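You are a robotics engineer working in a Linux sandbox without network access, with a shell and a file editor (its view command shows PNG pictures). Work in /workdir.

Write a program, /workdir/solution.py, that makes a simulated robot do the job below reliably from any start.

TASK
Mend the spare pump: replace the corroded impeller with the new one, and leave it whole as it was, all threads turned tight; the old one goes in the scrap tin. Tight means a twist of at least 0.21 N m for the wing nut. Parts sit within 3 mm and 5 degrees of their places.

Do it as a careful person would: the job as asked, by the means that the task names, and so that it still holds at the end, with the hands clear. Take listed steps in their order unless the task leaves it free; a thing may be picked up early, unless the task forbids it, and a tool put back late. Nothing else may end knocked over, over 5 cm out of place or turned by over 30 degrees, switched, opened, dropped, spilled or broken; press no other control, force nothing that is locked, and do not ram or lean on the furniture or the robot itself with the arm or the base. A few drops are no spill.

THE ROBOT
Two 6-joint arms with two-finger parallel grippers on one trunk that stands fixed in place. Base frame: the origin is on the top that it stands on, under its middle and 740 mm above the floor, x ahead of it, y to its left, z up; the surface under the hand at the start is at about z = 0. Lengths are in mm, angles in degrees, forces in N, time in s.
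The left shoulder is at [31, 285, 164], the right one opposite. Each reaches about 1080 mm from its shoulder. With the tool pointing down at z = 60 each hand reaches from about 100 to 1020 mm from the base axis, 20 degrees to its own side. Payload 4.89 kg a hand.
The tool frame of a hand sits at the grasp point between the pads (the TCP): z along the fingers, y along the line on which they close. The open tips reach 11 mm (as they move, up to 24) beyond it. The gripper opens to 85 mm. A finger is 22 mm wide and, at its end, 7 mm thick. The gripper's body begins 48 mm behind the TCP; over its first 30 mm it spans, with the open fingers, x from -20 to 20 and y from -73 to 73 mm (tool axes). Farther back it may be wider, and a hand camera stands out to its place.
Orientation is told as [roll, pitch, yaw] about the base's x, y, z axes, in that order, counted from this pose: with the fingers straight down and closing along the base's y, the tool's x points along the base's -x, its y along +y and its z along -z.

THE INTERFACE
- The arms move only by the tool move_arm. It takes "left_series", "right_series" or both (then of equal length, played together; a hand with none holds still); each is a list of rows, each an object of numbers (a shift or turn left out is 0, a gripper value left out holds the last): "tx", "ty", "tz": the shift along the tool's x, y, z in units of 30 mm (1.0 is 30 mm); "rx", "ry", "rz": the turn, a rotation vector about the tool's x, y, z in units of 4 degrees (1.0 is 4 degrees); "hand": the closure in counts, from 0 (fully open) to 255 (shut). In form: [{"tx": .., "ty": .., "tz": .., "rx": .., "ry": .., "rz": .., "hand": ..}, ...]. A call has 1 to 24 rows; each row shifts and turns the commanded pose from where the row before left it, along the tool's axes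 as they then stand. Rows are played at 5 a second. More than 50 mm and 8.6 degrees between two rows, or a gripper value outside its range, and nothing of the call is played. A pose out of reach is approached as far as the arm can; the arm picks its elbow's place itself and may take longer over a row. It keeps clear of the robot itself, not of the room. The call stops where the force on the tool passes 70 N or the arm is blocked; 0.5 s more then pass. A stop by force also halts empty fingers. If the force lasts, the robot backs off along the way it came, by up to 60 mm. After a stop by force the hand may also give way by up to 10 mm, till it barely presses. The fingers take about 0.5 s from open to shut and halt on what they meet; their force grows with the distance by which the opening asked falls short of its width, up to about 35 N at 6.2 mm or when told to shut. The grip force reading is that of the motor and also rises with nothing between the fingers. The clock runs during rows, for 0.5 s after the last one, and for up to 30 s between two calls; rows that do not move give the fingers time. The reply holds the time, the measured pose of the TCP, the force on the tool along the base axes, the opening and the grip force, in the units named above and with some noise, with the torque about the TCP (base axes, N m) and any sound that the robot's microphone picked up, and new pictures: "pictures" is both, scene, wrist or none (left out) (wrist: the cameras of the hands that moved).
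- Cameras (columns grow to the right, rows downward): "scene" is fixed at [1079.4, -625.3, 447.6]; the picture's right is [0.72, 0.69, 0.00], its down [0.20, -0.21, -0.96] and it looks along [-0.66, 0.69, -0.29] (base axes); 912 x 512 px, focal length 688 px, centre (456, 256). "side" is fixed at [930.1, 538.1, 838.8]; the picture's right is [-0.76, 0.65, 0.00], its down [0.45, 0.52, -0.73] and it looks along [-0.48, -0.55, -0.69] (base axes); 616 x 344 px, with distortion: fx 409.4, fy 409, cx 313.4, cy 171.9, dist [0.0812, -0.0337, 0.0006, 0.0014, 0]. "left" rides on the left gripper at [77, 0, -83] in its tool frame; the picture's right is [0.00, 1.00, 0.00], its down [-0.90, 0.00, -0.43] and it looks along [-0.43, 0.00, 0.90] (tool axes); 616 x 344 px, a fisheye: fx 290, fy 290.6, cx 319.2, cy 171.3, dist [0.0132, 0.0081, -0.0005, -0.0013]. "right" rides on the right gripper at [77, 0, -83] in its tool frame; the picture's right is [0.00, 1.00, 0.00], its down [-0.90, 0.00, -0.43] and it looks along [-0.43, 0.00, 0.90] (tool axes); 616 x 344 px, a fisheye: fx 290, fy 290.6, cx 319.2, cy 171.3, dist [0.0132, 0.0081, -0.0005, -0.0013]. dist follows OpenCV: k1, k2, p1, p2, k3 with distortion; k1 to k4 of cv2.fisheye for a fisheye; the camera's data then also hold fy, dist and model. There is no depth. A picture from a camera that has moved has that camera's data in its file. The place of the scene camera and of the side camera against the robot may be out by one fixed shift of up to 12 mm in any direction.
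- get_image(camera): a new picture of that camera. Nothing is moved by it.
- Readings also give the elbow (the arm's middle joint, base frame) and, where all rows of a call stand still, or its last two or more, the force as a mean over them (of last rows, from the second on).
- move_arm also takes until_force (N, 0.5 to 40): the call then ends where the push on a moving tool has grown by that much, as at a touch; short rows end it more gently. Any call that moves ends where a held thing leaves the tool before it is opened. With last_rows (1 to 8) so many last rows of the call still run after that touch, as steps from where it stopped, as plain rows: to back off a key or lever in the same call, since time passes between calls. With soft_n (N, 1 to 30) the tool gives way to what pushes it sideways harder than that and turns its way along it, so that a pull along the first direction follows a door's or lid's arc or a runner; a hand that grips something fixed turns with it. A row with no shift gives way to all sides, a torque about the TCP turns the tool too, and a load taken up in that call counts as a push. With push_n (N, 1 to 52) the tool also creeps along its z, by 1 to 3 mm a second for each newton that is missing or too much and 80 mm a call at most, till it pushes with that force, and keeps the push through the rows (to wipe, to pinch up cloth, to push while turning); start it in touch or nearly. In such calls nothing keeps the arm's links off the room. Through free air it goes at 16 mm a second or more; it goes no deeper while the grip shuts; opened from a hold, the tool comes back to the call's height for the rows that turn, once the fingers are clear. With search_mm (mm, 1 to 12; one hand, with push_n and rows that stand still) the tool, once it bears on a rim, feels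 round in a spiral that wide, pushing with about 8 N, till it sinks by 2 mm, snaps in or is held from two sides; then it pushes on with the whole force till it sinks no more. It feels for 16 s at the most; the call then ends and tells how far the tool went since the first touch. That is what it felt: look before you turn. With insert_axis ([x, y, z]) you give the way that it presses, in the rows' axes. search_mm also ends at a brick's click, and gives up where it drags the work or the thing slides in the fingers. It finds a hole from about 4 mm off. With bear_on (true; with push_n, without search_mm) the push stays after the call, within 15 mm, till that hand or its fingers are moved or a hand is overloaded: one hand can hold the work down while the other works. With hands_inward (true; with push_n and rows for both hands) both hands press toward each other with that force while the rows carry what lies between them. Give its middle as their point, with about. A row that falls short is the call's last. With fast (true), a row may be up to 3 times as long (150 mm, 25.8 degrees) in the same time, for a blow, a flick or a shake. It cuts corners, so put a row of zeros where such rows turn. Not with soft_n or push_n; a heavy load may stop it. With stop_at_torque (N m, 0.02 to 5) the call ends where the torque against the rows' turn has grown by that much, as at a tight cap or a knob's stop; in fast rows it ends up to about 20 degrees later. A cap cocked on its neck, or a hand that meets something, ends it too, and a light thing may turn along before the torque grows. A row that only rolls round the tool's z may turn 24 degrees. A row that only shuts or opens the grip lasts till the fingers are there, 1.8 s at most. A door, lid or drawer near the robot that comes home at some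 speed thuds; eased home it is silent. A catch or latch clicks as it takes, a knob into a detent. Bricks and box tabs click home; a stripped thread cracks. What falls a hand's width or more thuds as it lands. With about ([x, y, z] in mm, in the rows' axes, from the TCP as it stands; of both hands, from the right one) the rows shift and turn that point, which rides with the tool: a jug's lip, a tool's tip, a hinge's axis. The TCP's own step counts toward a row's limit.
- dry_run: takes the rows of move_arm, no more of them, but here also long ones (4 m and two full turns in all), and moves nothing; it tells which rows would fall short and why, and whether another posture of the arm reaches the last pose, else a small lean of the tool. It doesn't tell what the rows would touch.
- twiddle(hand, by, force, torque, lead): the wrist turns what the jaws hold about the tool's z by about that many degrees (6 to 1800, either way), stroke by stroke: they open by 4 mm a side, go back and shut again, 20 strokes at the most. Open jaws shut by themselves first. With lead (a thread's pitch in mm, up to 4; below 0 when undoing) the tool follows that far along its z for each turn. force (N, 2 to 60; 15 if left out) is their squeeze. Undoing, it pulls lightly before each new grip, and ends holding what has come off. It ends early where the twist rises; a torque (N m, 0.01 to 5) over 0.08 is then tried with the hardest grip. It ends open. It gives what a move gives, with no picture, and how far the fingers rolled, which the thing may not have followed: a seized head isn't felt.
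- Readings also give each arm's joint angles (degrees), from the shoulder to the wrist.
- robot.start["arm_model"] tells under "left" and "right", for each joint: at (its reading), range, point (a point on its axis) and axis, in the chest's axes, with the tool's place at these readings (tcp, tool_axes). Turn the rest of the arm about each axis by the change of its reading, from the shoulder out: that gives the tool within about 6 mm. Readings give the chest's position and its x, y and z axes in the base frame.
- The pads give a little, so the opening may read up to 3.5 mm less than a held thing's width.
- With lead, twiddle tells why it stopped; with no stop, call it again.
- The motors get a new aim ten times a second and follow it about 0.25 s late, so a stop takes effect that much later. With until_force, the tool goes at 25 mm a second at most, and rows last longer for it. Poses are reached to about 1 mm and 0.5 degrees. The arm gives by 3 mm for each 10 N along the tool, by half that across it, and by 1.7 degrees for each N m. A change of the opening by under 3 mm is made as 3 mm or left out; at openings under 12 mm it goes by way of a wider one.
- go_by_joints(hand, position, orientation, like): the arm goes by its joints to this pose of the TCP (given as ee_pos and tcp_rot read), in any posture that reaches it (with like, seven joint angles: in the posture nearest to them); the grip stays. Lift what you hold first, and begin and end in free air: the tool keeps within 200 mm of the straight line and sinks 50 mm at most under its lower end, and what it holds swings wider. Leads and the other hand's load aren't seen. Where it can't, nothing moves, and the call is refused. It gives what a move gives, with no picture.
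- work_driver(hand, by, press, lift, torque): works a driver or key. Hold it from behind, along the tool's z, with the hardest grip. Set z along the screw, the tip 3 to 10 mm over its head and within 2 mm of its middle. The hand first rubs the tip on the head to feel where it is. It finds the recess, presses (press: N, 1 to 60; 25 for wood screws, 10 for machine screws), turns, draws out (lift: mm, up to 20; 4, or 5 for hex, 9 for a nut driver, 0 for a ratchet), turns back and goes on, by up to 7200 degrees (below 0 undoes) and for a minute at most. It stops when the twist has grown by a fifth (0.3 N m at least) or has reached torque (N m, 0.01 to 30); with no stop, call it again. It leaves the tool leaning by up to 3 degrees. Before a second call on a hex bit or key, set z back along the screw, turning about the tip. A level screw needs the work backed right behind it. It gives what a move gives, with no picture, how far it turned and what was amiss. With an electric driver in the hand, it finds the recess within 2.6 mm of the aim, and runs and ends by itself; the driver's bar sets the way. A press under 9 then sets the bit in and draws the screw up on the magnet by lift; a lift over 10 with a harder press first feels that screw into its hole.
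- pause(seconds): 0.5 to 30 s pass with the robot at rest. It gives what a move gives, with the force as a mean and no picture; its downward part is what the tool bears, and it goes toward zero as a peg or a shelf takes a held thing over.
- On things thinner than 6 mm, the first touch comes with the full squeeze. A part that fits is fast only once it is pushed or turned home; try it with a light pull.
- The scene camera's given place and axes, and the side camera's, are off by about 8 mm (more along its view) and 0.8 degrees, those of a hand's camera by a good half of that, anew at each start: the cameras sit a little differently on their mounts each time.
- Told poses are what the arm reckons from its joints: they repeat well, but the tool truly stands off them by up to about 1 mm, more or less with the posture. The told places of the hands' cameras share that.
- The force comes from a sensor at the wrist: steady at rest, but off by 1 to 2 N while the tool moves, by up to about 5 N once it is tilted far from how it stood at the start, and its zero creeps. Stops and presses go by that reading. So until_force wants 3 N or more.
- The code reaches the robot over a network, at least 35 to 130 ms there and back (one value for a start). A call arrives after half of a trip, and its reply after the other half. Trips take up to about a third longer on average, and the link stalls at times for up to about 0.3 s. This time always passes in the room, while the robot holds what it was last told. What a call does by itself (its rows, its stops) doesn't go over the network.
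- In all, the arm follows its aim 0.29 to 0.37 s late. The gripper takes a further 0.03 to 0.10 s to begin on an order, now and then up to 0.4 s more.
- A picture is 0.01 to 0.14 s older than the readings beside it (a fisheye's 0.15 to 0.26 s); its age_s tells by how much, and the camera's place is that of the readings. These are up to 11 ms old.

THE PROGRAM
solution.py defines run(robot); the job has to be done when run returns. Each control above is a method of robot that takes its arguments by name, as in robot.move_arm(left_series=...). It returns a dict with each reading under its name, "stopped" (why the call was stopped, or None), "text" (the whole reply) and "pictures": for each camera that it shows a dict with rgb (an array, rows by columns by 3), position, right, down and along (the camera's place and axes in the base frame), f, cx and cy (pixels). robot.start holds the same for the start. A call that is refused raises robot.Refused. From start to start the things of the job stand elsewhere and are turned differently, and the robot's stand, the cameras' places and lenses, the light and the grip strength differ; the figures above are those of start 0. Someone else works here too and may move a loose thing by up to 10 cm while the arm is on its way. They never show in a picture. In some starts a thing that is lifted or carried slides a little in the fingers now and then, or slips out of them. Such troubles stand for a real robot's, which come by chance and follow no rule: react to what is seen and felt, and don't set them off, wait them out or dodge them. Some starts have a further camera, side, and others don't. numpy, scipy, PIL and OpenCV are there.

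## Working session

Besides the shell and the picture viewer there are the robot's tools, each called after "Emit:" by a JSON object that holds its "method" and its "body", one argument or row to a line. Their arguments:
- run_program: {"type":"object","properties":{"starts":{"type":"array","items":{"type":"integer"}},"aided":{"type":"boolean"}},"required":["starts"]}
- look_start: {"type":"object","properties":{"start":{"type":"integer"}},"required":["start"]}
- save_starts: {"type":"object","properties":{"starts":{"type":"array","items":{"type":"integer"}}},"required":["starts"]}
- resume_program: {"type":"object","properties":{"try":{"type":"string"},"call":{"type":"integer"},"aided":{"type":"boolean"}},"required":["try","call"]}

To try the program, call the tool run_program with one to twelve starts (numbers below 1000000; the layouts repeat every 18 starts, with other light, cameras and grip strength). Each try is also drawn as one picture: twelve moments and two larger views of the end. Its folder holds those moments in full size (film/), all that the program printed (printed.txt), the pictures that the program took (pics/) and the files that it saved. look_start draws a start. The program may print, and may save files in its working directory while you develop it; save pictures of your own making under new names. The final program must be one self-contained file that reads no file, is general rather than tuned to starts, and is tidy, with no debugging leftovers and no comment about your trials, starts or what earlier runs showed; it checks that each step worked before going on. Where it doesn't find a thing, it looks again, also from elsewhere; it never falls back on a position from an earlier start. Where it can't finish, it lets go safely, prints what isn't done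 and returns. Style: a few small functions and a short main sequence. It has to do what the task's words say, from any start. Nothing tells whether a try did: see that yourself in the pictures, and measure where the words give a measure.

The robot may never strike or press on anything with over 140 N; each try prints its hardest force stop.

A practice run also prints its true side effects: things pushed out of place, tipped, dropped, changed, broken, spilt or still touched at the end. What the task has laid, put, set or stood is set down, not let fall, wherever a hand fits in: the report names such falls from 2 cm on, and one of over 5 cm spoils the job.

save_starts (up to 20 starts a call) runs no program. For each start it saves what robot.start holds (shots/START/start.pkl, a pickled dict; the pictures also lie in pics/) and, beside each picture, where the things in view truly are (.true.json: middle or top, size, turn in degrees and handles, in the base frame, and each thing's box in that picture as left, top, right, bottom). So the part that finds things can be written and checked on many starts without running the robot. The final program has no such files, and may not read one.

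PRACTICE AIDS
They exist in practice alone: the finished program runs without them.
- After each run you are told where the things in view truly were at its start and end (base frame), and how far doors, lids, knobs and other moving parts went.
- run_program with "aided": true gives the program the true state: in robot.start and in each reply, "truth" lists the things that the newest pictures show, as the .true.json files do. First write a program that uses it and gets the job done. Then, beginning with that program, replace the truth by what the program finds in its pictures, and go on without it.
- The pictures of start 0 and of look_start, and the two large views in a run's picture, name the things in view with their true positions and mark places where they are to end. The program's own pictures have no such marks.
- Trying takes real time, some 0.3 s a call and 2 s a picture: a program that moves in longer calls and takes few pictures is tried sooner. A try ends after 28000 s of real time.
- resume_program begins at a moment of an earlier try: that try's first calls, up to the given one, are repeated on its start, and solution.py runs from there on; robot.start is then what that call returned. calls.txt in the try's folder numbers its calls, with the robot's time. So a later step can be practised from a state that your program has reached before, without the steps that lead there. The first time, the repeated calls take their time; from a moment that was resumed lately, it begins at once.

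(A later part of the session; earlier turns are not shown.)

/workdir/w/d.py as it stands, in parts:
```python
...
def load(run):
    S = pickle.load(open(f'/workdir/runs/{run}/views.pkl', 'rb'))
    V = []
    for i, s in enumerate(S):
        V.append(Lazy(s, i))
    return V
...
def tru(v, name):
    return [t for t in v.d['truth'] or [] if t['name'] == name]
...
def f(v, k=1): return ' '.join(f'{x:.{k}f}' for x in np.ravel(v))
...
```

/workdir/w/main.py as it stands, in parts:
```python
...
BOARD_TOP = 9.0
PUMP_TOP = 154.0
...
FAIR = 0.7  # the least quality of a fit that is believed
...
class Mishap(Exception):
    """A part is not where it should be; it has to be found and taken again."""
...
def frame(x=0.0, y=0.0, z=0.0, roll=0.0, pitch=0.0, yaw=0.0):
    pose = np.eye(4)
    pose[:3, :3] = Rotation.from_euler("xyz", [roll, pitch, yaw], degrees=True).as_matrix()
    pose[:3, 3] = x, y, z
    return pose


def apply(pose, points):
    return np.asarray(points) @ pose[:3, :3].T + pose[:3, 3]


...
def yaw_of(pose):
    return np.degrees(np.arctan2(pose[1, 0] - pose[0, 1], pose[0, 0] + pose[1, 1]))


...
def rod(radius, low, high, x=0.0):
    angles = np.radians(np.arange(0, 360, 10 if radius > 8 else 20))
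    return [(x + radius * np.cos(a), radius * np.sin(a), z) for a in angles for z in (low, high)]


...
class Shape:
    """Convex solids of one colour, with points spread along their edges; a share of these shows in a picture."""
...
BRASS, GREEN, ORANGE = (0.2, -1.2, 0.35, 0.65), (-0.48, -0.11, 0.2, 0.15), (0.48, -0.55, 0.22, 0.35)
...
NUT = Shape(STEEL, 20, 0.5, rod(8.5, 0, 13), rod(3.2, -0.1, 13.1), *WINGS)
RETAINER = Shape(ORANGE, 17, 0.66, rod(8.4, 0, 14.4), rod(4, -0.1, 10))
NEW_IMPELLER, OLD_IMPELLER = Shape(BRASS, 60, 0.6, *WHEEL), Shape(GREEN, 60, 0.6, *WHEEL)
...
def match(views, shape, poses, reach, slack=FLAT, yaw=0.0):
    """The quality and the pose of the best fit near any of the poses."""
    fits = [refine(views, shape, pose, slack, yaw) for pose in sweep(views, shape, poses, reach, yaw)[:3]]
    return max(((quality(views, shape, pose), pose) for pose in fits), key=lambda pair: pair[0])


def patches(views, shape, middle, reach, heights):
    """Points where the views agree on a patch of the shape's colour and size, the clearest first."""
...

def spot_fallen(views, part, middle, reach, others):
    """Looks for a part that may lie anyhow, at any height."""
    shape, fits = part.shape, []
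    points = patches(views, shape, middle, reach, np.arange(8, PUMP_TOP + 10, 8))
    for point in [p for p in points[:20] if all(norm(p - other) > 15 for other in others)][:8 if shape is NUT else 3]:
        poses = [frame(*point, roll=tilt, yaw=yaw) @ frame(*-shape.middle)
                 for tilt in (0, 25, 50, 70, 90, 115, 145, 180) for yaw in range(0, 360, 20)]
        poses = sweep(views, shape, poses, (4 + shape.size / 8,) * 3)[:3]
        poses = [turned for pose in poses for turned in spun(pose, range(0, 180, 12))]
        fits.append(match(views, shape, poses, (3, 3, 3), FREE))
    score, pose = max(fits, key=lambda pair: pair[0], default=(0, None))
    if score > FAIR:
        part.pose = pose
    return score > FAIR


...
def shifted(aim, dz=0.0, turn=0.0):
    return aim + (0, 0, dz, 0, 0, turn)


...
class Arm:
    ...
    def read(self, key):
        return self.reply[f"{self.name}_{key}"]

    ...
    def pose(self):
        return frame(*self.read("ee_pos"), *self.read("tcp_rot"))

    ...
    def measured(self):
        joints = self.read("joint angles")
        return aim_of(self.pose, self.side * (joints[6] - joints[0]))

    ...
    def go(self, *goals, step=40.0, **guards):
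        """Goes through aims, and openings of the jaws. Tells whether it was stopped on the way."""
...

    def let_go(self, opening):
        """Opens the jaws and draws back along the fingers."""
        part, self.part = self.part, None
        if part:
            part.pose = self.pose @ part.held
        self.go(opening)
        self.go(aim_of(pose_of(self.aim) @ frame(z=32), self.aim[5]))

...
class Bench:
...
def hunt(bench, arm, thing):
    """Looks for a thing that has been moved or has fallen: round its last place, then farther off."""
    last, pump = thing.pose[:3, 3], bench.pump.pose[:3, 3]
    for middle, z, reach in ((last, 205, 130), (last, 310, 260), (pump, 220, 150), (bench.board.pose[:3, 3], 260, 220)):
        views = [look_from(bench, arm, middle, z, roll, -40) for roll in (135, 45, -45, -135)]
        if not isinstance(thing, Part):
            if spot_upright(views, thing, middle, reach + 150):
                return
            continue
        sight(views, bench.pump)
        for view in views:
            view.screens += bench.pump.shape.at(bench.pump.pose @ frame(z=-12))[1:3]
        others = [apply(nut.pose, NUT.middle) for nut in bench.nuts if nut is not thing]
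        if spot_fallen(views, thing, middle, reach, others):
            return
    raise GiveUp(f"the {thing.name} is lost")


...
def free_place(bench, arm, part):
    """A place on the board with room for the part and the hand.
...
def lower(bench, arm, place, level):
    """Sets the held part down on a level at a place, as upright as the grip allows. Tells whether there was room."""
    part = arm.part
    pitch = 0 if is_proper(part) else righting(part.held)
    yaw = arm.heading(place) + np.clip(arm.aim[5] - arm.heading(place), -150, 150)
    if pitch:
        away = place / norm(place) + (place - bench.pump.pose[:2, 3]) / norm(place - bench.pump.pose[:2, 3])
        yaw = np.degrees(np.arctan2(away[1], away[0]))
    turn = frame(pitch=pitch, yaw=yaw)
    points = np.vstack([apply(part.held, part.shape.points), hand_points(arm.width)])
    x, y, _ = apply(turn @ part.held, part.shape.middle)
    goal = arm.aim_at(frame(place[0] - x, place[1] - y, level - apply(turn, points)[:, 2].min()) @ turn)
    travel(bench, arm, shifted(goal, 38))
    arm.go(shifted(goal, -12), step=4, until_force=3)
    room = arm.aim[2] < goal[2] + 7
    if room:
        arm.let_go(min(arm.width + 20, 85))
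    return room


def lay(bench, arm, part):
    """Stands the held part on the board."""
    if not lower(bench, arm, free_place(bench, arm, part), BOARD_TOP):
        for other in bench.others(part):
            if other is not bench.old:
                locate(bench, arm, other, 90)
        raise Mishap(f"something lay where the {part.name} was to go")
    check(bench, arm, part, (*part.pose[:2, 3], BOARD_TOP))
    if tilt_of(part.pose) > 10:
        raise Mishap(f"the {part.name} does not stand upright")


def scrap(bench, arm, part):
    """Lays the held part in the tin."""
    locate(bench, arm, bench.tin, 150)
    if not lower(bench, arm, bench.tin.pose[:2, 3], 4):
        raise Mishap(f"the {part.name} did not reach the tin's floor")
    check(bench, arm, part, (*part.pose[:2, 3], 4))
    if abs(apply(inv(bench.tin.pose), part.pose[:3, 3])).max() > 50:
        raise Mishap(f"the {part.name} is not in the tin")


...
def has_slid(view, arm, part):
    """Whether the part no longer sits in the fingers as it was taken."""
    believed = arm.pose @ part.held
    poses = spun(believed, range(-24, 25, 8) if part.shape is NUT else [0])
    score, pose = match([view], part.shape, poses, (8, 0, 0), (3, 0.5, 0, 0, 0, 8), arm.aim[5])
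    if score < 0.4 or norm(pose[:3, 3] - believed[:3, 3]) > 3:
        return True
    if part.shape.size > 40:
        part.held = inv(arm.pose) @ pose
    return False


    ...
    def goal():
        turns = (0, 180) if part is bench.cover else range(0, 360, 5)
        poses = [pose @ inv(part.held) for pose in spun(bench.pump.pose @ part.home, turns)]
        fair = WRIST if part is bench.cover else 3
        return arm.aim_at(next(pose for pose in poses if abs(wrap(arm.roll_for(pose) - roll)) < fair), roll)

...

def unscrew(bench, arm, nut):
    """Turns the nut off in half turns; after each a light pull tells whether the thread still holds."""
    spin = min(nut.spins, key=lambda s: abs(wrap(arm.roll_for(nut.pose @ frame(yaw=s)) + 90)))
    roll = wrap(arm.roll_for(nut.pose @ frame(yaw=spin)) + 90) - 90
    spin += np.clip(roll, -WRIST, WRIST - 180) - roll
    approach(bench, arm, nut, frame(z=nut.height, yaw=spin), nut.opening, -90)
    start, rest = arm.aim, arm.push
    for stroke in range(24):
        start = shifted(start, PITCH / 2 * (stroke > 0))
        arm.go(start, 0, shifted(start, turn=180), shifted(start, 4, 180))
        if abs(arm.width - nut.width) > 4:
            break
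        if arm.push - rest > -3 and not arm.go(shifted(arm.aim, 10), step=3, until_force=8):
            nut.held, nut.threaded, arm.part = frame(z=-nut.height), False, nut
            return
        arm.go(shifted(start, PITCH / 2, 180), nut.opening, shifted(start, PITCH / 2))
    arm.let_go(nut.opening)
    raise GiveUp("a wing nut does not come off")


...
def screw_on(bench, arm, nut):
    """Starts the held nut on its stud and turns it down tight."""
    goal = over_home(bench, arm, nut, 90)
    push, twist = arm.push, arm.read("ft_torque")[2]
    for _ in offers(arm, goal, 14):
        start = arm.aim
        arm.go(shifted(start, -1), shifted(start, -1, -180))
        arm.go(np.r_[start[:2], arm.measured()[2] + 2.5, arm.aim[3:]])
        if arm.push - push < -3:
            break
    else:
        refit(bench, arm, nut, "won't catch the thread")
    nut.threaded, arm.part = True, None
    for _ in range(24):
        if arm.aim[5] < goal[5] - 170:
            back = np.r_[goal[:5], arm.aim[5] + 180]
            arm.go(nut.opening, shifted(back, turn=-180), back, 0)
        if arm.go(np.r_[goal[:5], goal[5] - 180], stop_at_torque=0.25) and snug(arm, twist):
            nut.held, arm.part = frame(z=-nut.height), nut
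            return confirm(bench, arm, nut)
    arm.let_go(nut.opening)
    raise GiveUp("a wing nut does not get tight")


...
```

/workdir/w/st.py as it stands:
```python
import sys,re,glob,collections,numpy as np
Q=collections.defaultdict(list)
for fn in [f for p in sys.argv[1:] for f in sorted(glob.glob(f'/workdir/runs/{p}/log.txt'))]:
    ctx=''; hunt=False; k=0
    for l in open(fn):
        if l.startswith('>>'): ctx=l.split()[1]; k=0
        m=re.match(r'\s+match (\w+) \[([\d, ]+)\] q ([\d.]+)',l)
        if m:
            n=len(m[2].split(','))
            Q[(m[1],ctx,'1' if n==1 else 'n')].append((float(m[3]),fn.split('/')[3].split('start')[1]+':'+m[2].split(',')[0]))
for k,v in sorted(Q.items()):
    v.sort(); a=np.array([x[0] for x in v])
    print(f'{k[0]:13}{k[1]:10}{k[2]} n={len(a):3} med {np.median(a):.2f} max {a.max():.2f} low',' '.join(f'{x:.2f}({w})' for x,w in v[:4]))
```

View /workdir/w/s.png

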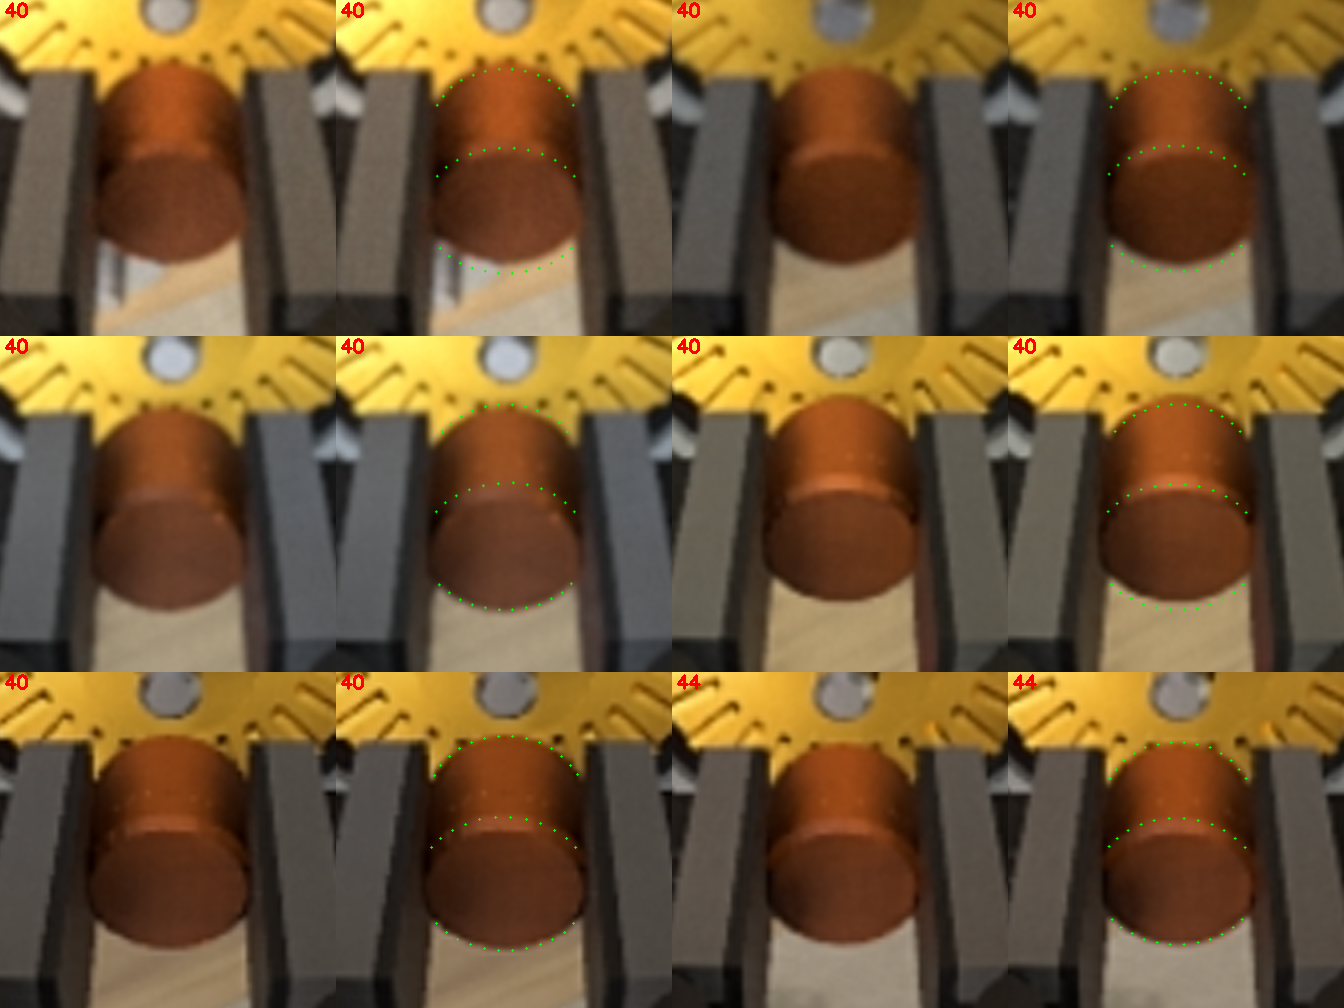

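```bash
cd /workdir/w && cat > t1.py <<'EOF'
from d import *
C=[]
for s,i in ((104,40),(110,40),(109,40),(103,40),(108,40),(105,44)):
    V=load(f'017_start{s}'); C.append((V[i],V[i].d['hand']@frame(z=-25.5),True))
    for j in (26,28):
        t=tru(V[j],'shaft retainer')[0]; C.append((V[j],frame(*t['centre'][:2],132 if j==26 else 9),False))
for r,h,c,lo in [(8.4,14.4,0.01,0),(8.4,14.4,0.6,0),(8.4,14.4,1,0),(8.5,15,1,0),(8.5,15,0.6,0),(8.4,14,0.01,0),(8.3,13.8,0.01,-.4),(8.4,14.6,0.8,-.3),(8.2,14.2,0.01,0)]:
    S=Shape(ORANGE,17,0.66,rod(r,lo,h-c)+rod(r-c,lo,h),rod(4,lo-0.1,10)); q=[];e=[]
    for v,p,held in C:
        sc,po=match([v],S,[p],(8,0,0),(3,.5,0,0,0,8),yaw_of(v.d['hand'])) if held else match([v],S,[p],(3,3,0))
        q.append(sc); e.append((inv(p)@po)[0,3])
    print(r,h,c,lo,'held',f(q[::3],2),'dx',f(e[::3]),'free',f([np.mean(q[1::3]),np.mean(q[2::3])],2))
EOF
python t1.py
```

```text
8.4 14.4 0.01 0 held 0.41 0.56 0.60 0.64 0.63 0.63 dx -1.5 -0.9 0.2 -1.0 -0.1 0.1 free 1.00 1.00
8.4 14.4 0.6 0 held 0.55 0.66 0.60 0.64 0.64 0.67 dx -0.9 -0.6 0.6 -0.7 0.1 0.3 free 0.94 1.00
8.4 14.4 1 0 held 0.55 0.62 0.56 0.61 0.57 0.62 dx -0.6 -0.4 0.9 -0.5 0.4 0.5 free 0.89 0.99
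8.5 15 1 0 held 0.52 0.60 0.59 0.62 0.62 0.67 dx -1.1 -0.6 0.4 -0.9 -0.0 0.3 free 1.01 0.97
8.5 15 0.6 0 held 0.37 0.50 0.56 0.57 0.56 0.61 dx -1.6 -0.9 0.2 -1.2 -0.2 0.0 free 1.04 0.94
8.4 14 0.01 0 held 0.48 0.63 0.61 0.64 0.65 0.68 dx -1.0 -0.7 0.5 -0.8 0.0 0.3 free 0.96 1.00
8.3 13.8 0.01 -0.4 held 0.54 0.66 0.62 0.64 0.67 0.68 dx -0.8 -0.5 0.7 -0.6 0.2 0.5 free 0.90 1.02
8.4 14.6 0.8 -0.3 held 0.50 0.62 0.61 0.64 0.65 0.68 dx -0.9 -0.5 0.7 -0.7 0.2 0.5 free 0.96 1.00
8.2 14.2 0.01 0 held 0.54 0.65 0.61 0.62 0.65 0.64 dx -1.1 -0.8 0.4 -0.9 -0.1 0.1 free 0.84 1.02
```

```bash
cd /workdir/w && cat > ed.py <<'EOF'
s=open('/workdir/w/main.py').read()
def rep(a,b,n=1):
    global s
    assert s.count(a)==n,(a,s.count(a))
    s=s.replace(a,b)
def cut(a,b,new):
    global s
    assert s.count(a)==1,(a,s.count(a))
    i=s.index(a); j=s.index(b,i); s=s[:i]+new+s[j:]
def done():
    open('/workdir/w/main.py','w').write(s)
    open('/workdir/solution.py','w').write(s+open('/workdir/w/foot.py').read())
    compile(s,'main','exec')
EOF
python - <<'EOF'
from ed import *
rep("0.66, rod(8.4, 0, 14.4), rod(4","0.64, rod(8.4, 0, 13.8) + rod(7.8, 0, 14.4), rod(4")
rep("if score < 0.4 or norm","if score < FAIR / 2 or norm")
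rep('''def spot_fallen(views, part, middle, reach, others):
    """Looks for a part that may lie anyhow, at any height."""
    shape, fits = part.shape, []
    points = patches(views, shape, middle, reach, np.arange(8, PUMP_TOP + 10, 8))
    for point in [p for p in points[:20] if all(norm(p - other) > 15 for other in others)][:8 if shape is NUT else 3]:
''','''def spot_fallen(views, part, middle, reach, bench):
    """Looks for a part that may lie anyhow, low on the bench or anywhere on the pump."""
    shape, fits = part.shape, []
    points = patches(views, shape, middle, reach, np.arange(8, PUMP_TOP + 10, 8))
    points = points[(points[:, 2] < 50) | (norm(points[:, :2] - bench.pump.pose[:2, 3], axis=1) < 85)]
    for nut in bench.nuts:
        points = points[(norm(points - apply(nut.pose, NUT.middle), axis=1) > 15) | (nut is part)]
    for point in points[:8 if shape is NUT else 3]:
''')
rep('''        others = [apply(nut.pose, NUT.middle) for nut in bench.nuts if nut is not thing]
''','')
rep("spot_fallen(views, thing, middle, reach, others)","spot_fallen(views, thing, middle, reach, bench)")
rep('''as upright as the grip allows. Tells whether there was room."""''','''as upright as the grip allows. Tells whether it got there."""''')
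rep('''    room = arm.aim[2] < goal[2] + 7
    if room:
        arm.let_go(min(arm.width + 20, 85))
    return room
''','''    return arm.aim[2] < goal[2] + 7
''')
rep('''        raise Mishap(f"something lay where the {part.name} was to go")
''','''        lower(bench, arm, free_place(bench, arm, part), BOARD_TOP)
    arm.let_go()
''')
rep('''    if not lower(bench, arm, bench.tin.pose[:2, 3], 4):
        raise Mishap(f"the {part.name} did not reach the tin's floor")
''','''    lower(bench, arm, bench.tin.pose[:2, 3], 4)
    arm.let_go()
''')
rep('''    def let_go(self, opening):''','''    def let_go(self, opening=None):''')
rep('''        self.go(opening)
        self.go(aim_of''','''        self.go(opening or min(self.width + 20, 85))
        self.go(aim_of''')
rep("            arm.let_go(min(arm.width + 20, 85))\n","            arm.let_go()\n")
rep('''def unscrew(bench, arm, nut):''','''def thread_holds(arm, rest):
    """Whether a light pull on the held nut meets the thread."""
    for _ in range(5):
        if arm.push - rest > -3.5:
            arm.go(shifted(arm.aim, 1.5))
    return arm.push - rest <= -3.5


def unscrew(bench, arm, nut):''')
rep("if arm.push - rest > -3 and not arm.go(shifted(arm.aim, 10), step=3, until_force=8):","if not thread_holds(arm, rest):")
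rep('''        arm.go(np.r_[start[:2], arm.measured()[2] + 2.5, arm.aim[3:]])
        if arm.push - push < -3:
''','''        if thread_holds(arm, push):
''')
done()
EOF
grep -n "slip\|left the\|drop" ../runs/015_start*/printed.txt | head
```

```text
../runs/015_start2/printed.txt:23:TRAVEL stopped in row 6 (left hand): the held thing left the tool; the commanded pose is now the measured one [456.4 219.2 230. ] [456.45266631 219.23057842 230.        ] -22.9, -431.1, 581.1]
../runs/015_start2/printed.txt:28:stopped in row 6 (left hand): the held thing left the tool; the commanded pose is now the measured one
```

Emit:
{"method": "run_program", "body": {
  "starts": [1,2,11,12,15,17],
  "aided": true
}}

```text
start 1: the program ran to its end; ended at 926 s after 483 calls; force stops 0; side effects: none; picture: runs/018_start1/film.png
truly, at the start (base frame, mm): pump motor middle [412.0, 15.0, 71.0], turned 123.0 degrees; new impeller middle [554.0, 224.0, 19.0], turned -8.0 degrees; pump cover middle [413.0, 15.0, 138.0], turned 123.0 degrees; wing nut middle [380.0, 65.0, 139.0], turned 123.0 degrees; wing nut middle [445.0, -35.0, 139.0], turned 123.0 degrees; spare scrap top [497.0, -213.0, 4.0], turned 101.0 degrees; scrap tin middle [497.0, -213.0, 16.0], turned 101.0 degrees; spare pump leaflet middle [181.0, 115.0, 133.0], turned 92.0 degrees; pump board middle [503.0, 343.0, 5.0], turned 90.0 degrees
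truly, at the end (base frame, mm): pump motor middle [412.0, 15.0, 71.0], turned 123.0 degrees; new impeller middle [412.0, 15.0, 122.0], turned -44.0 degrees; pump cover middle [413.0, 15.0, 138.0], turned 123.0 degrees; wing nut middle [380.0, 66.0, 139.0], turned 17.0 degrees; wing nut middle [445.0, -35.0, 139.0], turned 17.0 degrees; corroded impeller middle [496.0, -216.0, 14.0], turned 92.0 degrees; spare scrap top [497.0, -213.0, 4.0], turned 101.0 degrees
Again: the shaft retainer won't snap on.
The pump is mended.

start 2: the program ran to its end; ended at 704 s after 372 calls; force stops 0; side effects: none; picture: runs/018_start2/film.png
truly, at the start (base frame, mm): pump motor middle [546.0, 64.0, 71.0], turned 117.0 degrees; new impeller middle [552.0, 355.0, 19.0], turned 87.0 degrees; pump cover middle [546.0, 65.0, 138.0], turned 117.0 degrees; wing nut middle [519.0, 118.0, 139.0], turned 117.0 degrees; wing nut middle [574.0, 11.0, 139.0], turned 117.0 degrees; spare scrap top [544.0, -163.0, 4.0], turned 93.0 degrees; scrap tin middle [544.0, -163.0, 16.0], turned 93.0 degrees; pump board middle [537.0, 371.0, 5.0], turned 89.0 degrees
truly, at the end (base frame, mm): pump motor middle [546.0, 65.0, 71.0], turned 117.0 degrees; new impeller middle [547.0, 65.0, 122.0], turned 62.0 degrees; pump cover middle [546.0, 65.0, 138.0], turned 117.0 degrees; wing nut middle [518.0, 118.0, 139.0], turned 36.0 degrees; wing nut middle [574.0, 12.0, 139.0], turned 54.0 degrees; corroded impeller middle [542.0, -165.0, 14.0], turned 104.0 degrees; spare scrap top [544.0, -163.0, 4.0], turned 93.0 degrees
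The pump is mended.

start 11: the program ran to its end; ended at 710 s after 374 calls; force stops 0; side effects: none; picture: runs/018_start11/film.png
truly, at the start (base frame, mm): pump motor middle [455.0, 34.0, 71.0], turned 39.0 degrees; new impeller middle [544.0, 311.0, 19.0], turned 18.0 degrees; pump cover middle [455.0, 33.0, 138.0], turned 39.0 degrees; wing nut middle [502.0, 71.0, 139.0], turned 39.0 degrees; wing nut middle [409.0, -4.0, 139.0], turned 39.0 degrees; spare scrap top [264.0, -116.0, 4.0], turned 82.0 degrees; spare pump leaflet middle [268.0, 314.0, 133.0], turned 41.0 degrees; pump board middle [626.0, 248.0, 5.0], turned 40.0 degrees
truly, at the end (base frame, mm): pump motor middle [454.0, 34.0, 71.0], turned 39.0 degrees; new impeller middle [454.0, 34.0, 122.0], turned -7.0 degrees; pump cover middle [454.0, 34.0, 138.0], turned 39.0 degrees; wing nut middle [501.0, 72.0, 139.0], turned -156.0 degrees; wing nut middle [408.0, -4.0, 139.0], turned -164.0 degrees; corroded impeller middle [262.0, -119.0, 14.0], turned 40.0 degrees; spare scrap top [264.0, -116.0, 4.0], turned 82.0 degrees
The pump is mended.

start 12: the program ran to its end; ended at 814 s after 391 calls; force stops 0; side effects: none; picture: runs/018_start12/film.png
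truly, at the start (base frame, mm): pump motor middle [526.0, -95.0, 71.0], turned 81.0 degrees; new impeller middle [493.0, 320.0, 19.0], turned 108.0 degrees; pump cover middle [526.0, -95.0, 138.0], turned 81.0 degrees; wing nut middle [535.0, -36.0, 139.0], turned 81.0 degrees; wing nut middle [517.0, -154.0, 139.0], turned 81.0 degrees; spare scrap top [485.0, -326.0, 4.0], turned 84.0 degrees; scrap tin middle [485.0, -326.0, 16.0], turned 84.0 degrees; pump board middle [528.0, 199.0, 5.0], turned 101.0 degrees
truly, at the end (base frame, mm): pump motor middle [526.0, -95.0, 71.0], turned 81.0 degrees; new impeller middle [526.0, -94.0, 122.0], turned 57.0 degrees; pump cover middle [526.0, -95.0, 138.0], turned 81.0 degrees; wing nut middle [535.0, -36.0, 139.0], turned 16.0 degrees; wing nut middle [517.0, -154.0, 139.0], turned 15.0 degrees; corroded impeller middle [485.0, -326.0, 14.0], turned 61.0 degrees; spare scrap top [485.0, -326.0, 4.0], turned 84.0 degrees
The pump is mended.

start 15: the program ran to its end; ended at 816 s after 396 calls; force stops 0; side effects: none; picture: runs/018_start15/film.png
truly, at the start (base frame, mm): pump motor middle [586.0, -40.0, 71.0], turned 128.0 degrees; new impeller middle [549.0, 277.0, 19.0], turned -7.0 degrees; pump cover middle [586.0, -39.0, 138.0], turned 128.0 degrees; wing nut middle [549.0, 8.0, 139.0], turned 128.0 degrees; wing nut middle [622.0, -87.0, 139.0], turned 128.0 degrees; spare scrap top [500.0, -289.0, 4.0], turned 71.0 degrees; scrap tin middle [500.0, -289.0, 16.0], turned 71.0 degrees; pump board middle [524.0, 293.0, 5.0], turned 81.0 degrees; spare pump leaflet middle [214.0, 87.0, 133.0], turned 97.0 degrees
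truly, at the end (base frame, mm): pump motor middle [585.0, -39.0, 71.0], turned 128.0 degrees; new impeller middle [585.0, -39.0, 122.0], turned -47.0 degrees; pump cover middle [586.0, -39.0, 138.0], turned -52.0 degrees; wing nut middle [549.0, 8.0, 139.0], turned 30.0 degrees; wing nut middle [622.0, -87.0, 139.0], turned 17.0 degrees; corroded impeller middle [498.0, -288.0, 14.0], turned 99.0 degrees; spare scrap top [500.0, -289.0, 4.0], turned 71.0 degrees
The pump is mended.

start 17: the program ran to its end; ended at 756 s after 380 calls; force stops 0; side effects: none; picture: runs/018_start17/film.png
truly, at the start (base frame, mm): pump motor middle [424.0, 37.0, 71.0], turned 103.0 degrees; new impeller middle [123.0, 150.0, 19.0], turned -57.0 degrees; pump cover middle [424.0, 37.0, 138.0], turned 103.0 degrees; wing nut middle [411.0, 95.0, 139.0], turned 103.0 degrees; wing nut middle [438.0, -21.0, 139.0], turned 103.0 degrees; spare scrap top [581.0, -169.0, 4.0], turned 169.0 degrees; scrap tin middle [581.0, -169.0, 16.0], turned 169.0 degrees; spare pump leaflet middle [163.0, -219.0, 133.0], turned 134.0 degrees
truly, at the end (base frame, mm): pump motor middle [424.0, 37.0, 71.0], turned 103.0 degrees; new impeller middle [425.0, 38.0, 122.0], turned -52.0 degrees; pump cover middle [425.0, 38.0, 138.0], turned 104.0 degrees; wing nut middle [410.0, 96.0, 139.0], turned 28.0 degrees; wing nut middle [438.0, -21.0, 139.0], turned 18.0 degrees; corroded impeller middle [580.0, -168.0, 14.0], turned 79.0 degrees; spare scrap top [581.0, -169.0, 4.0], turned 169.0 degrees
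The pump is mended.
```

```bash
cd /workdir; cat > w/lg.sh <<'EOF'
#!/bin/bash
# lg.sh run pattern nth count
awk -v p="$2" -v k="$3" '$0 ~ p {n++} n>=k' /workdir/runs/$1/log.txt | sed 's/STOP stopped in row/STOP/; s/(left hand): the//; s/(right hand): the//; s/force on the tool changed.*/F/' | cut -c1-${5:-150} | head -$4
EOF
chmod +x w/lg.sh; w/lg.sh 018_start1 ">> move left shaft" 2 75; tail -1 runs/018_start*/log.txt | grep maxrss; grep -c ">> hunt" runs/018_start*/log.txt
```

```text
>> move left shaft retainer
#238 500s l 12 p 503.3 266.6 78.4 r 0.2 0.1 -2.3 F -0.4 0.5 -0.4 T -0.02 w 84.9 
#240 LOOK 42 503.1 266.5 78.5 retainer 488 268 17 y122 t0 | nut 444 232 20 y-57 t0
   match RETAINER [42] q 1.07 [489.2 268.3 9.0 y91.6 t0.0] 0.3s
>> pick left shaft retainer
#241 503s l 4 p 488.8 268.4 66.5 r -0.1 -0.2 1.7 F 0.2 0.9 -0.1 T -0.01 w 34.7 
#243 LOOK 43 489.0 268.5 66.6 cover 403 332 25 y123 t0 | retainer 488 268 17 y122 t0 | nut 444 232 20 y-57 t0
   match RETAINER [43] q 1.03 [489.3 267.9 9.0 y94.0 t0.0] 0.1s
#244 506s l 1 p 489.2 268.8 58.8 r -0.1 -0.2 1.7 F -0.1 0.8 -0.5 T -0.02 w 34.7 
#245 507s l 5 p 489.1 267.9 34.8 r -0.1 -0.2 1.7 F 0.0 0.8 -0.1 T -0.02 w 34.7 
#246 509s l 1 p 489.1 267.9 34.9 r -0.1 -0.2 1.7 F -0.2 0.8 0.1 T -0.02 w 16.3 
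#247 510s l 3 p 489.0 268.0 46.9 r -0.1 -0.2 1.7 F 0.0 0.6 -1.1 T -0.03 w 16.3 
#248 511s l 2 p 488.7 267.7 71.0 r -0.1 -0.2 1.7 F -0.1 0.9 -1.3 T -0.03 w 16.3 
   held [0.1 0.0 -25.9 y92.3 t0.2]
>> press_on left shaft retainer
#249 514s l 12 p 412.9 15.0 191.9 r -0.1 0.0 -34.4 F -0.1 1.0 -0.2 T -0.01 w 16.3 
#251 LOOK 44 412.6 15.5 191.5 motor 412 15 71 y123 t0 | impeller 412 16 122 y-44 t0 | retainer 412 16 176 y83 t1
>> has_slid left shaft retainer
   match RETAINER [44] q 0.48 [414.5 14.5 165.6 y57.9 t0.2] 0.1s
   match PUMP_OPEN [44] q 1.11 [413.4 15.2 0.0 y123.1 t0.0] 0.3s
#252 517s l 1 p 413.5 16.0 175.6 r -0.3 -0.5 -34.4 F -0.3 1.1 -0.4 T -0.02 w 16.3 
#253 520s l 8 p 413.5 15.0 156.5 r -0.3 -0.5 -34.4 F -0.2 0.7 0.1 T -0.01 w 16.3 STOP 8  F
#254 521s l 1 p 413.5 15.0 156.5 r -0.3 -0.5 -34.4 F -0.2 1.0 2.4 T -0.01 w 16.3 
#255 522s l 1 p 413.6 15.0 156.4 r -0.3 -0.5 -34.4 F -0.8 1.5 5.0 T -0.01 w 16.3 
#256 523s l 1 p 413.6 14.9 156.4 r -0.2 -0.5 -34.4 F -1.5 2.0 7.6 T 0.0 w 16.3 
#257 524s l 1 p 413.6 14.9 156.4 r -0.2 -0.4 -34.4 F -1.7 1.9 10.5 T 0.0 w 16.8 
#258 524s l 1 p 413.6 14.9 156.4 r -0.1 -0.4 -34.3 F -1.0 1.5 10.2 T -0.01 w 16.8 
#259 525s l 1 p 413.6 14.9 156.4 r -0.1 -0.4 -34.3 F -2.2 2.6 14.3 T 0.01 w 16.8 
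#260 526s l 1 p 413.7 14.9 156.3 r -0.1 -0.5 -34.3 F -3.9 3.9 19.4 T 0.03 w 16.8 
#261 527s l 1 p 413.7 14.9 156.2 r -0.1 -0.5 -34.3 F -4.3 4.1 21.9 T 0.02 w 16.8 
#262 528s l 1 p 413.7 14.8 156.2 r -0.1 -0.5 -34.3 F -4.9 4.7 24.5 T 0.04 w 16.8 
#263 529s l 1 p 413.7 14.8 156.2 r 0.0 -0.5 -34.3 F -6.3 5.3 29.3 T 0.03 w 16.8 
#264 530s l 1 p 413.7 14.8 156.2 r 0.0 -0.6 -34.3 F -6.4 5.7 31.6 T 0.03 w 16.8 
#265 532s l 4 p 413.3 15.0 175.3 r -0.3 -0.5 -34.4 F 0.1 1.0 -0.6 T -0.02 w 16.8 
#266 532s l 1 p 414.4 15.5 175.3 r -0.3 -0.5 -34.4 F -0.1 0.5 -0.9 T -0.02 w 16.8 
#267 535s l 8 p 413.9 15.4 162.6 r -0.3 -0.4 -34.4 F 0.3 0.6 -0.3 T -0.01 w 16.8 STOP 7  F
#268 536s l 2 p 414.5 15.4 175.0 r -0.3 -0.5 -34.4 F 0.2 0.9 -1.3 T -0.03 w 16.8 
#269 537s l 1 p 413.0 16.3 174.6 r -0.3 -0.5 -34.4 F -0.1 0.6 -1.0 T -0.03 w 16.8 
#270 539s l 8 p 413.2 15.8 162.6 r -0.3 -0.5 -34.4 F 0.3 -0.5 -0.8 T -0.01 w 16.8 STOP 7  F
#271 540s l 2 p 412.9 17.0 175.5 r -0.3 -0.5 -34.4 F -0.3 0.5 -1.0 T -0.02 w 16.8 
#272 541s l 1 p 411.9 16.3 175.3 r -0.3 -0.5 -34.4 F 0.1 0.9 -0.6 T -0.02 w 16.8 
#273 543s l 8 p 412.7 15.7 163.2 r -0.3 -0.5 -34.4 F 0.7 0.4 -0.6 T -0.01 w 16.8 STOP 7  F
#274 544s l 2 p 412.2 16.0 174.9 r -0.3 -0.5 -34.4 F 0.0 0.8 -1.0 T -0.03 w 16.8 
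#275 545s l 1 p 412.5 14.9 174.8 r -0.3 -0.4 -34.4 F -0.2 0.8 -1.1 T -0.03 w 16.8 
#276 547s l 8 p 412.9 15.0 162.3 r -0.2 -0.5 -34.4 F 1.3 1.0 -1.1 T -0.03 w 16.8 STOP 7  F
#277 548s l 1 p 412.8 15.0 162.4 r -0.1 -0.6 -34.4 F 3.2 2.3 -1.0 T -0.02 w 16.8 
#278 549s l 1 p 412.8 14.8 161.5 r -0.1 -0.6 -34.4 F 2.9 2.9 1.1 T -0.01 w 16.8 
#279 550s l 1 p 412.9 14.8 160.2 r -0.1 -0.6 -34.4 F 3.0 3.4 0.8 T -0.01 w 16.8 
#280 551s l 1 p 412.8 14.8 159.4 r -0.1 -0.6 -34.4 F 2.5 3.0 1.2 T 0.0 w 16.8 
#281 552s l 1 p 412.8 14.7 157.8 r -0.1 -0.6 -34.4 F 3.2 3.0 0.5 T -0.03 w 16.8 
#282 553s l 1 p 412.9 14.9 156.5 r -0.1 -0.6 -34.4 F 3.1 3.2 0.5 T 0.0 w 16.8 
#283 554s l 1 p 412.9 14.9 156.5 r -0.1 -0.6 -34.4 F 3.3 3.2 1.4 T 0.0 w 16.8 
#284 554s l 1 p 412.9 14.9 156.4 r -0.1 -0.6 -34.4 F 2.6 3.7 5.0 T -0.01 w 16.8 
#285 555s l 1 p 413.0 14.9 156.3 r -0.1 -0.6 -34.4 F -0.6 5.6 13.8 T 0.02 w 16.8 
#286 556s l 1 p 413.0 14.8 156.3 r 0.0 -0.6 -34.4 F 2.1 4.9 8.8 T -0.02 w 16.8 
#287 557s l 1 p 413.0 14.8 156.3 r -0.1 -0.6 -34.3 F 0.5 5.0 13.0 T 0.01 w 16.8 
#288 558s l 1 p 413.0 14.8 156.3 r 0.0 -0.6 -34.3 F 0.1 5.5 15.5 T 0.0 w 16.8 
#289 559s l 1 p 413.0 14.8 156.2 r 0.0 -0.6 -34.3 F -0.5 5.7 17.9 T 0.02 w 16.8 
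#290 560s l 1 p 413.0 14.8 156.2 r 0.0 -0.6 -34.3 F -1.9 6.7 22.7 T 0.02 w 16.8 
#291 562s l 4 p 412.6 15.0 175.8 r -0.3 -0.4 -34.4 F 0.0 0.8 -0.8 T -0.02 w 16.8 
#292 562s l 1 p 413.0 14.0 175.5 r -0.3 -0.4 -34.4 F -0.3 1.2 -1.2 T -0.03 w 16.8 
#293 565s l 8 p 413.3 14.3 163.1 r -0.3 -0.5 -34.4 F 0.0 1.3 0.1 T -0.01 w 16.8 STOP 8  F
#294 566s l 2 p 413.0 14.3 175.1 r -0.3 -0.5 -34.4 F 0.1 0.7 -1.0 T -0.02 w 16.8 
#295 567s l 1 p 414.0 14.9 174.8 r -0.3 -0.5 -34.4 F 0.3 0.7 -0.8 T -0.02 w 16.8 
#296 569s l 8 p 413.9 14.5 162.7 r -0.3 -0.5 -34.4 F -0.2 0.9 0.2 T 0.0 w 16.8 STOP 7  F
#297 570s l 2 p 414.2 14.7 174.8 r -0.3 -0.5 -34.4 F -0.2 0.8 -1.0 T -0.01 w 16.8 
#298 571s l 1 p 415.2 17.3 175.0 r -0.3 -0.5 -34.4 F 0.1 1.1 -1.0 T -0.02 w 16.8 
#299 573s l 8 p 414.8 17.2 164.2 r -0.3 -0.5 -34.4 F 0.0 0.4 0.3 T 0.0 w 16.8 STOP 6  F
#300 574s l 2 p 414.7 17.4 175.4 r -0.3 -0.5 -34.4 F -0.2 1.1 -1.2 T -0.03 w 16.8 
#301 575s l 1 p 412.5 17.2 175.4 r -0.3 -0.5 -34.4 F 0.4 0.7 -0.9 T -0.03 w 16.8 
#302 577s l 8 p 412.6 16.9 163.6 r -0.3 -0.5 -34.4 F 0.0 0.1 0.0 T 0.0 w 16.8 STOP 7  F
#303 578s l 2 p 412.1 18.0 175.0 r -0.3 -0.5 -34.4 F -0.2 0.8 -1.1 T -0.01 w 16.8 
#304 579s l 1 p 410.7 16.2 174.8 r -0.3 -0.5 -34.4 F -0.1 1.1 -1.0 T -0.02 w 16.8 
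#305 581s l 8 p 411.8 15.5 163.6 r -0.3 -0.5 -34.4 F 1.2 0.7 -0.3 T -0.01 w 16.8 STOP 7  F
#306 582s l 2 p 411.4 15.9 175.0 r -0.3 -0.5 -34.4 F -0.2 0.7 -1.0 T -0.03 w 16.8 
runs/018_start1/log.txt:2
runs/018_start11/log.txt:0
runs/018_start12/log.txt:1
runs/018_start15/log.txt:1
runs/018_start17/log.txt:0
runs/018_start2/log.txt:0tail: option used in invalid context -- 1
```

```bash
cd /workdir && w/lg.sh 018_start15 ">> move left cover" 2 200 230 | grep -v "^#.* [lr] [0-9]* p" | head -24; python w/st.py '018_*' | awk '{print}' | cut -c1-110
```

```text
>> move left cover
#255 LOOK 42 436.2 299.3 96.5 cover 498 247 25 y126 t0 | nut 387 203 20 y-52 t0 | nut 446 194 20 y-52 t0
   match COVER [42] q 0.19 [412.8 284.1 9.0 y139.6 t0.0] 0.5s
>> hunt left cover
#258 LOOK 43 451.5 271.5 205.1 motor 585 -40 71 y128 t0 | impeller 585 -40 122 y-47 t0 | cover 498 247 25 y126 t0 | nut 387 203 20 y-52 t0 | nut 446 194 20 y-52 t0
#261 LOOK 44 394.7 270.1 205.0 motor 585 -40 71 y128 t0 | impeller 585 -40 122 y-47 t0 | cover 498 247 25 y126 t0 | nut 387 203 20 y-52 t0 | nut 446 194 20 y-52 t0
#264 LOOK 45 392.8 325.8 205.4 cover 498 247 25 y126 t0 | nut 387 203 20 y-52 t0 | nut 446 194 20 y-52 t0
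#267 LOOK 46 449.1 327.8 205.0 motor 585 -40 71 y128 t0 | impeller 585 -40 122 y-47 t0 | cover 498 247 25 y126 t0 | retainer 585 -39 140 y99 t0 | nut 387 203 20 y-52 t0 | nut 446 194 20 y-52 t0
   match PUMP_OPEN [43, 44, 45, 46] q 0.80 [587.0 -40.5 0.0 y127.2 t0.0] 1.9s
   match COVER [43, 44, 45, 46] q 1.17 [498.7 247.5 7.7 y-53.5 t0.2] 2.5s
   match COVER [43, 44, 45, 46] q 0.64 [303.0 196.2 13.2 y-83.8 t51.5] 1.8s
   match COVER [43, 44, 45, 46] q 0.25 [352.5 175.1 24.8 y-115.1 t86.8] 1.7s
>> pick left cover
#271 LOOK 47 498.6 247.3 75.9 cover 498 247 25 y126 t0 | nut 446 194 20 y-52 t0
   match COVER [47] q 1.09 [498.8 247.7 7.7 y-53.4 t0.2] 0.1s
   held [-0.3 0.0 -36.3 y-89.9 t0.1]
>> seat left cover
#280 LOOK 48 585.2 -40.6 201.7 motor 585 -40 71 y128 t0 | impeller 585 -40 122 y-47 t0 | cover 586 -40 182 y-53 t0
>> has_slid left cover
   match COVER [48] q 0.93 [585.5 -40.7 165.4 y127.1 t0.4] 0.1s
   match PUMP_OPEN [48] q 1.03 [585.7 -39.6 0.0 y127.6 t0.0] 0.1s
>> confirm left cover
#286 LOOK 49 586.1 -39.6 189.5 motor 585 -40 71 y128 t0 | impeller 585 -40 122 y-47 t0 | cover 586 -39 138 y-53 t0
   match COVER [49] q 0.98 [586.6 -39.6 122.0 y127.6 t0.0] 0.2s
BOARD        calibrate n n=  6 med 1.14 max 1.19 low 0.95(11:0) 1.00(17:0) 1.11(12:0) 1.16(1:0)
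COVER        confirm   1 n=  6 med 0.95 max 0.99 low 0.91(12:45) 0.93(11:45) 0.95(17:45) 0.96(2:45)
COVER        has_slid  1 n=  6 med 1.00 max 1.07 low 0.93(15:48) 0.97(11:44) 1.00(12:44) 1.00(17:44)
COVER        hunt      n n=  3 med 0.64 max 1.17 low 0.25(15:43) 0.64(15:43) 1.17(15:43)
COVER        lower     1 n=  6 med 1.16 max 1.18 low 1.10(12:24) 1.11(11:24) 1.16(17:24) 1.16(2:24)
COVER        move      1 n= 12 med 1.03 max 1.19 low 0.19(15:42) 0.93(11:22) 1.00(12:22) 1.00(17:22)
COVER        pick      1 n= 12 med 1.04 max 1.17 low 0.90(12:23) 0.93(17:23) 0.94(2:23) 0.95(1:23)
NEW_IMPELLER calibrate n n=  6 med 1.15 max 1.27 low 1.05(17:0) 1.13(12:0) 1.13(2:0) 1.16(11:0)
NEW_IMPELLER confirm   1 n=  6 med 0.91 max 1.05 low 0.81(17:37) 0.85(2:37) 0.88(12:37) 0.94(1:41)
NEW_IMPELLER has_slid  1 n=  6 med 0.91 max 0.97 low 0.86(1:40) 0.89(15:36) 0.89(17:36) 0.93(2:36)
NEW_IMPELLER hunt      n n=  3 med 0.36 max 1.24 low 0.21(1:35) 0.36(1:35) 1.24(1:35)
NEW_IMPELLER move      1 n=  6 med 1.21 max 1.31 low 0.16(1:34) 0.95(17:34) 1.15(11:34) 1.26(12:34)
NEW_IMPELLER pick      1 n=  6 med 1.19 max 1.23 low 0.85(17:35) 1.13(15:35) 1.19(1:39) 1.19(2:35)
NUT          confirm   1 n= 12 med 1.08 max 1.14 low 0.94(15:57) 1.04(17:53) 1.05(1:64) 1.07(17:49)
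NUT          has_slid  1 n= 12 med 0.94 max 1.09 low 0.79(17:52) 0.79(2:52) 0.81(17:48) 0.91(2:48)
NUT          hunt      n n=  8 med 0.52 max 1.16 low 0.42(12:47) 0.43(12:47) 0.44(12:47) 0.49(12:47)
NUT          lower     1 n= 12 med 1.13 max 1.32 low 1.00(17:20) 1.05(17:16) 1.08(2:16) 1.08(2:20)
NUT          move      1 n= 24 med 1.11 max 1.19 low 0.26(12:46) 1.01(2:50) 1.02(17:18) 1.04(17:50)
NUT          pick      1 n= 12 med 1.23 max 1.33 low 1.13(17:47) 1.15(17:51) 1.20(2:51) 1.21(1:62)
NUT          unscrew   1 n= 12 med 1.14 max 1.23 low 0.89(17:15) 0.97(17:19) 1.04(2:15) 1.09(12:19)
OLD_IMPELLER lower     1 n=  6 med 1.17 max 1.23 low 1.13(17:33) 1.15(15:33) 1.17(11:33) 1.18(1:33)
OLD_IMPELLER move      1 n=  6 med 1.10 max 1.17 low 1.05(17:30) 1.09(11:30) 1.09(15:30) 1.10(2:30)
OLD_IMPELLER pick      1 n=  6 med 0.90 max 0.99 low 0.86(1:31) 0.88(15:31) 0.89(11:31) 0.91(17:31)
PUMP_COVERED has_slid  1 n= 12 med 1.08 max 1.33 low 0.94(17:52) 0.96(2:52) 1.01(15:56) 1.01(1:63)
PUMP_COVERED hunt      n n=  1 med 1.00 max 1.00 low 1.00(12:47)
PUMP_COVERED lower     1 n= 12 med 1.19 max 1.27 low 1.07(11:17) 1.12(17:17) 1.12(1:17) 1.13(2:17)
PUMP_OPEN    has_slid  1 n= 19 med 1.10 max 1.18 low 1.01(11:44) 1.03(15:48) 1.04(1:55) 1.06(17:40)
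PUMP_OPEN    hunt      n n=  3 med 0.94 max 0.96 low 0.80(15:43) 0.94(1:35) 0.96(1:46)
PUMP_OPEN    lower     1 n= 12 med 1.15 max 1.22 low 1.12(11:25) 1.13(17:29) 1.13(1:29) 1.14(11:29)
PUMP_WHOLE             1 n=  6 med 0.96 max 1.04 low 0.93(12:0) 0.95(2:0) 0.96(1:0) 0.97(17:0)
PUMP_WHOLE   calibrate 1 n= 66 med 1.09 max 1.22 low 0.95(17:10) 0.97(11:7) 0.97(15:2) 0.98(17:11)
RETAINER     confirm   1 n=  6 med 0.84 max 0.87 low 0.83(2:41) 0.84(11:41) 0.84(15:41) 0.85(17:41)
RETAINER     has_slid  1 n=  7 med 0.66 max 0.75 low 0.48(1:44) 0.60(17:40) 0.63(12:40) 0.66(15:40)
RETAINER     hunt      n n=  3 med 0.28 max 1.26 low 0.21(1:46) 0.28(1:46) 1.26(1:46)
RETAINER     lower     1 n=  7 med 1.04 max 1.07 low 0.96(17:28) 0.99(12:28) 1.04(1:28) 1.04(1:45)
RETAINER     move      1 n= 12 med 1.00 max 1.09 low 0.88(17:26) 0.94(12:26) 0.95(2:26) 0.97(1:26)
RETAINER     pick      1 n= 13 med 1.01 max 1.05 low 0.91(17:27) 0.91(17:39) 0.92(1:27) 0.94(12:27)
TIN          calibrate n n=  6 med 1.15 max 1.27 low 1.12(1:1) 1.13(11:1) 1.14(2:1) 1.17(17:1)
TIN          scrap     1 n=  6 med 1.27 max 1.34 low 1.19(12:32) 1.21(15:32) 1.22(1:32) 1.31(2:32)
```

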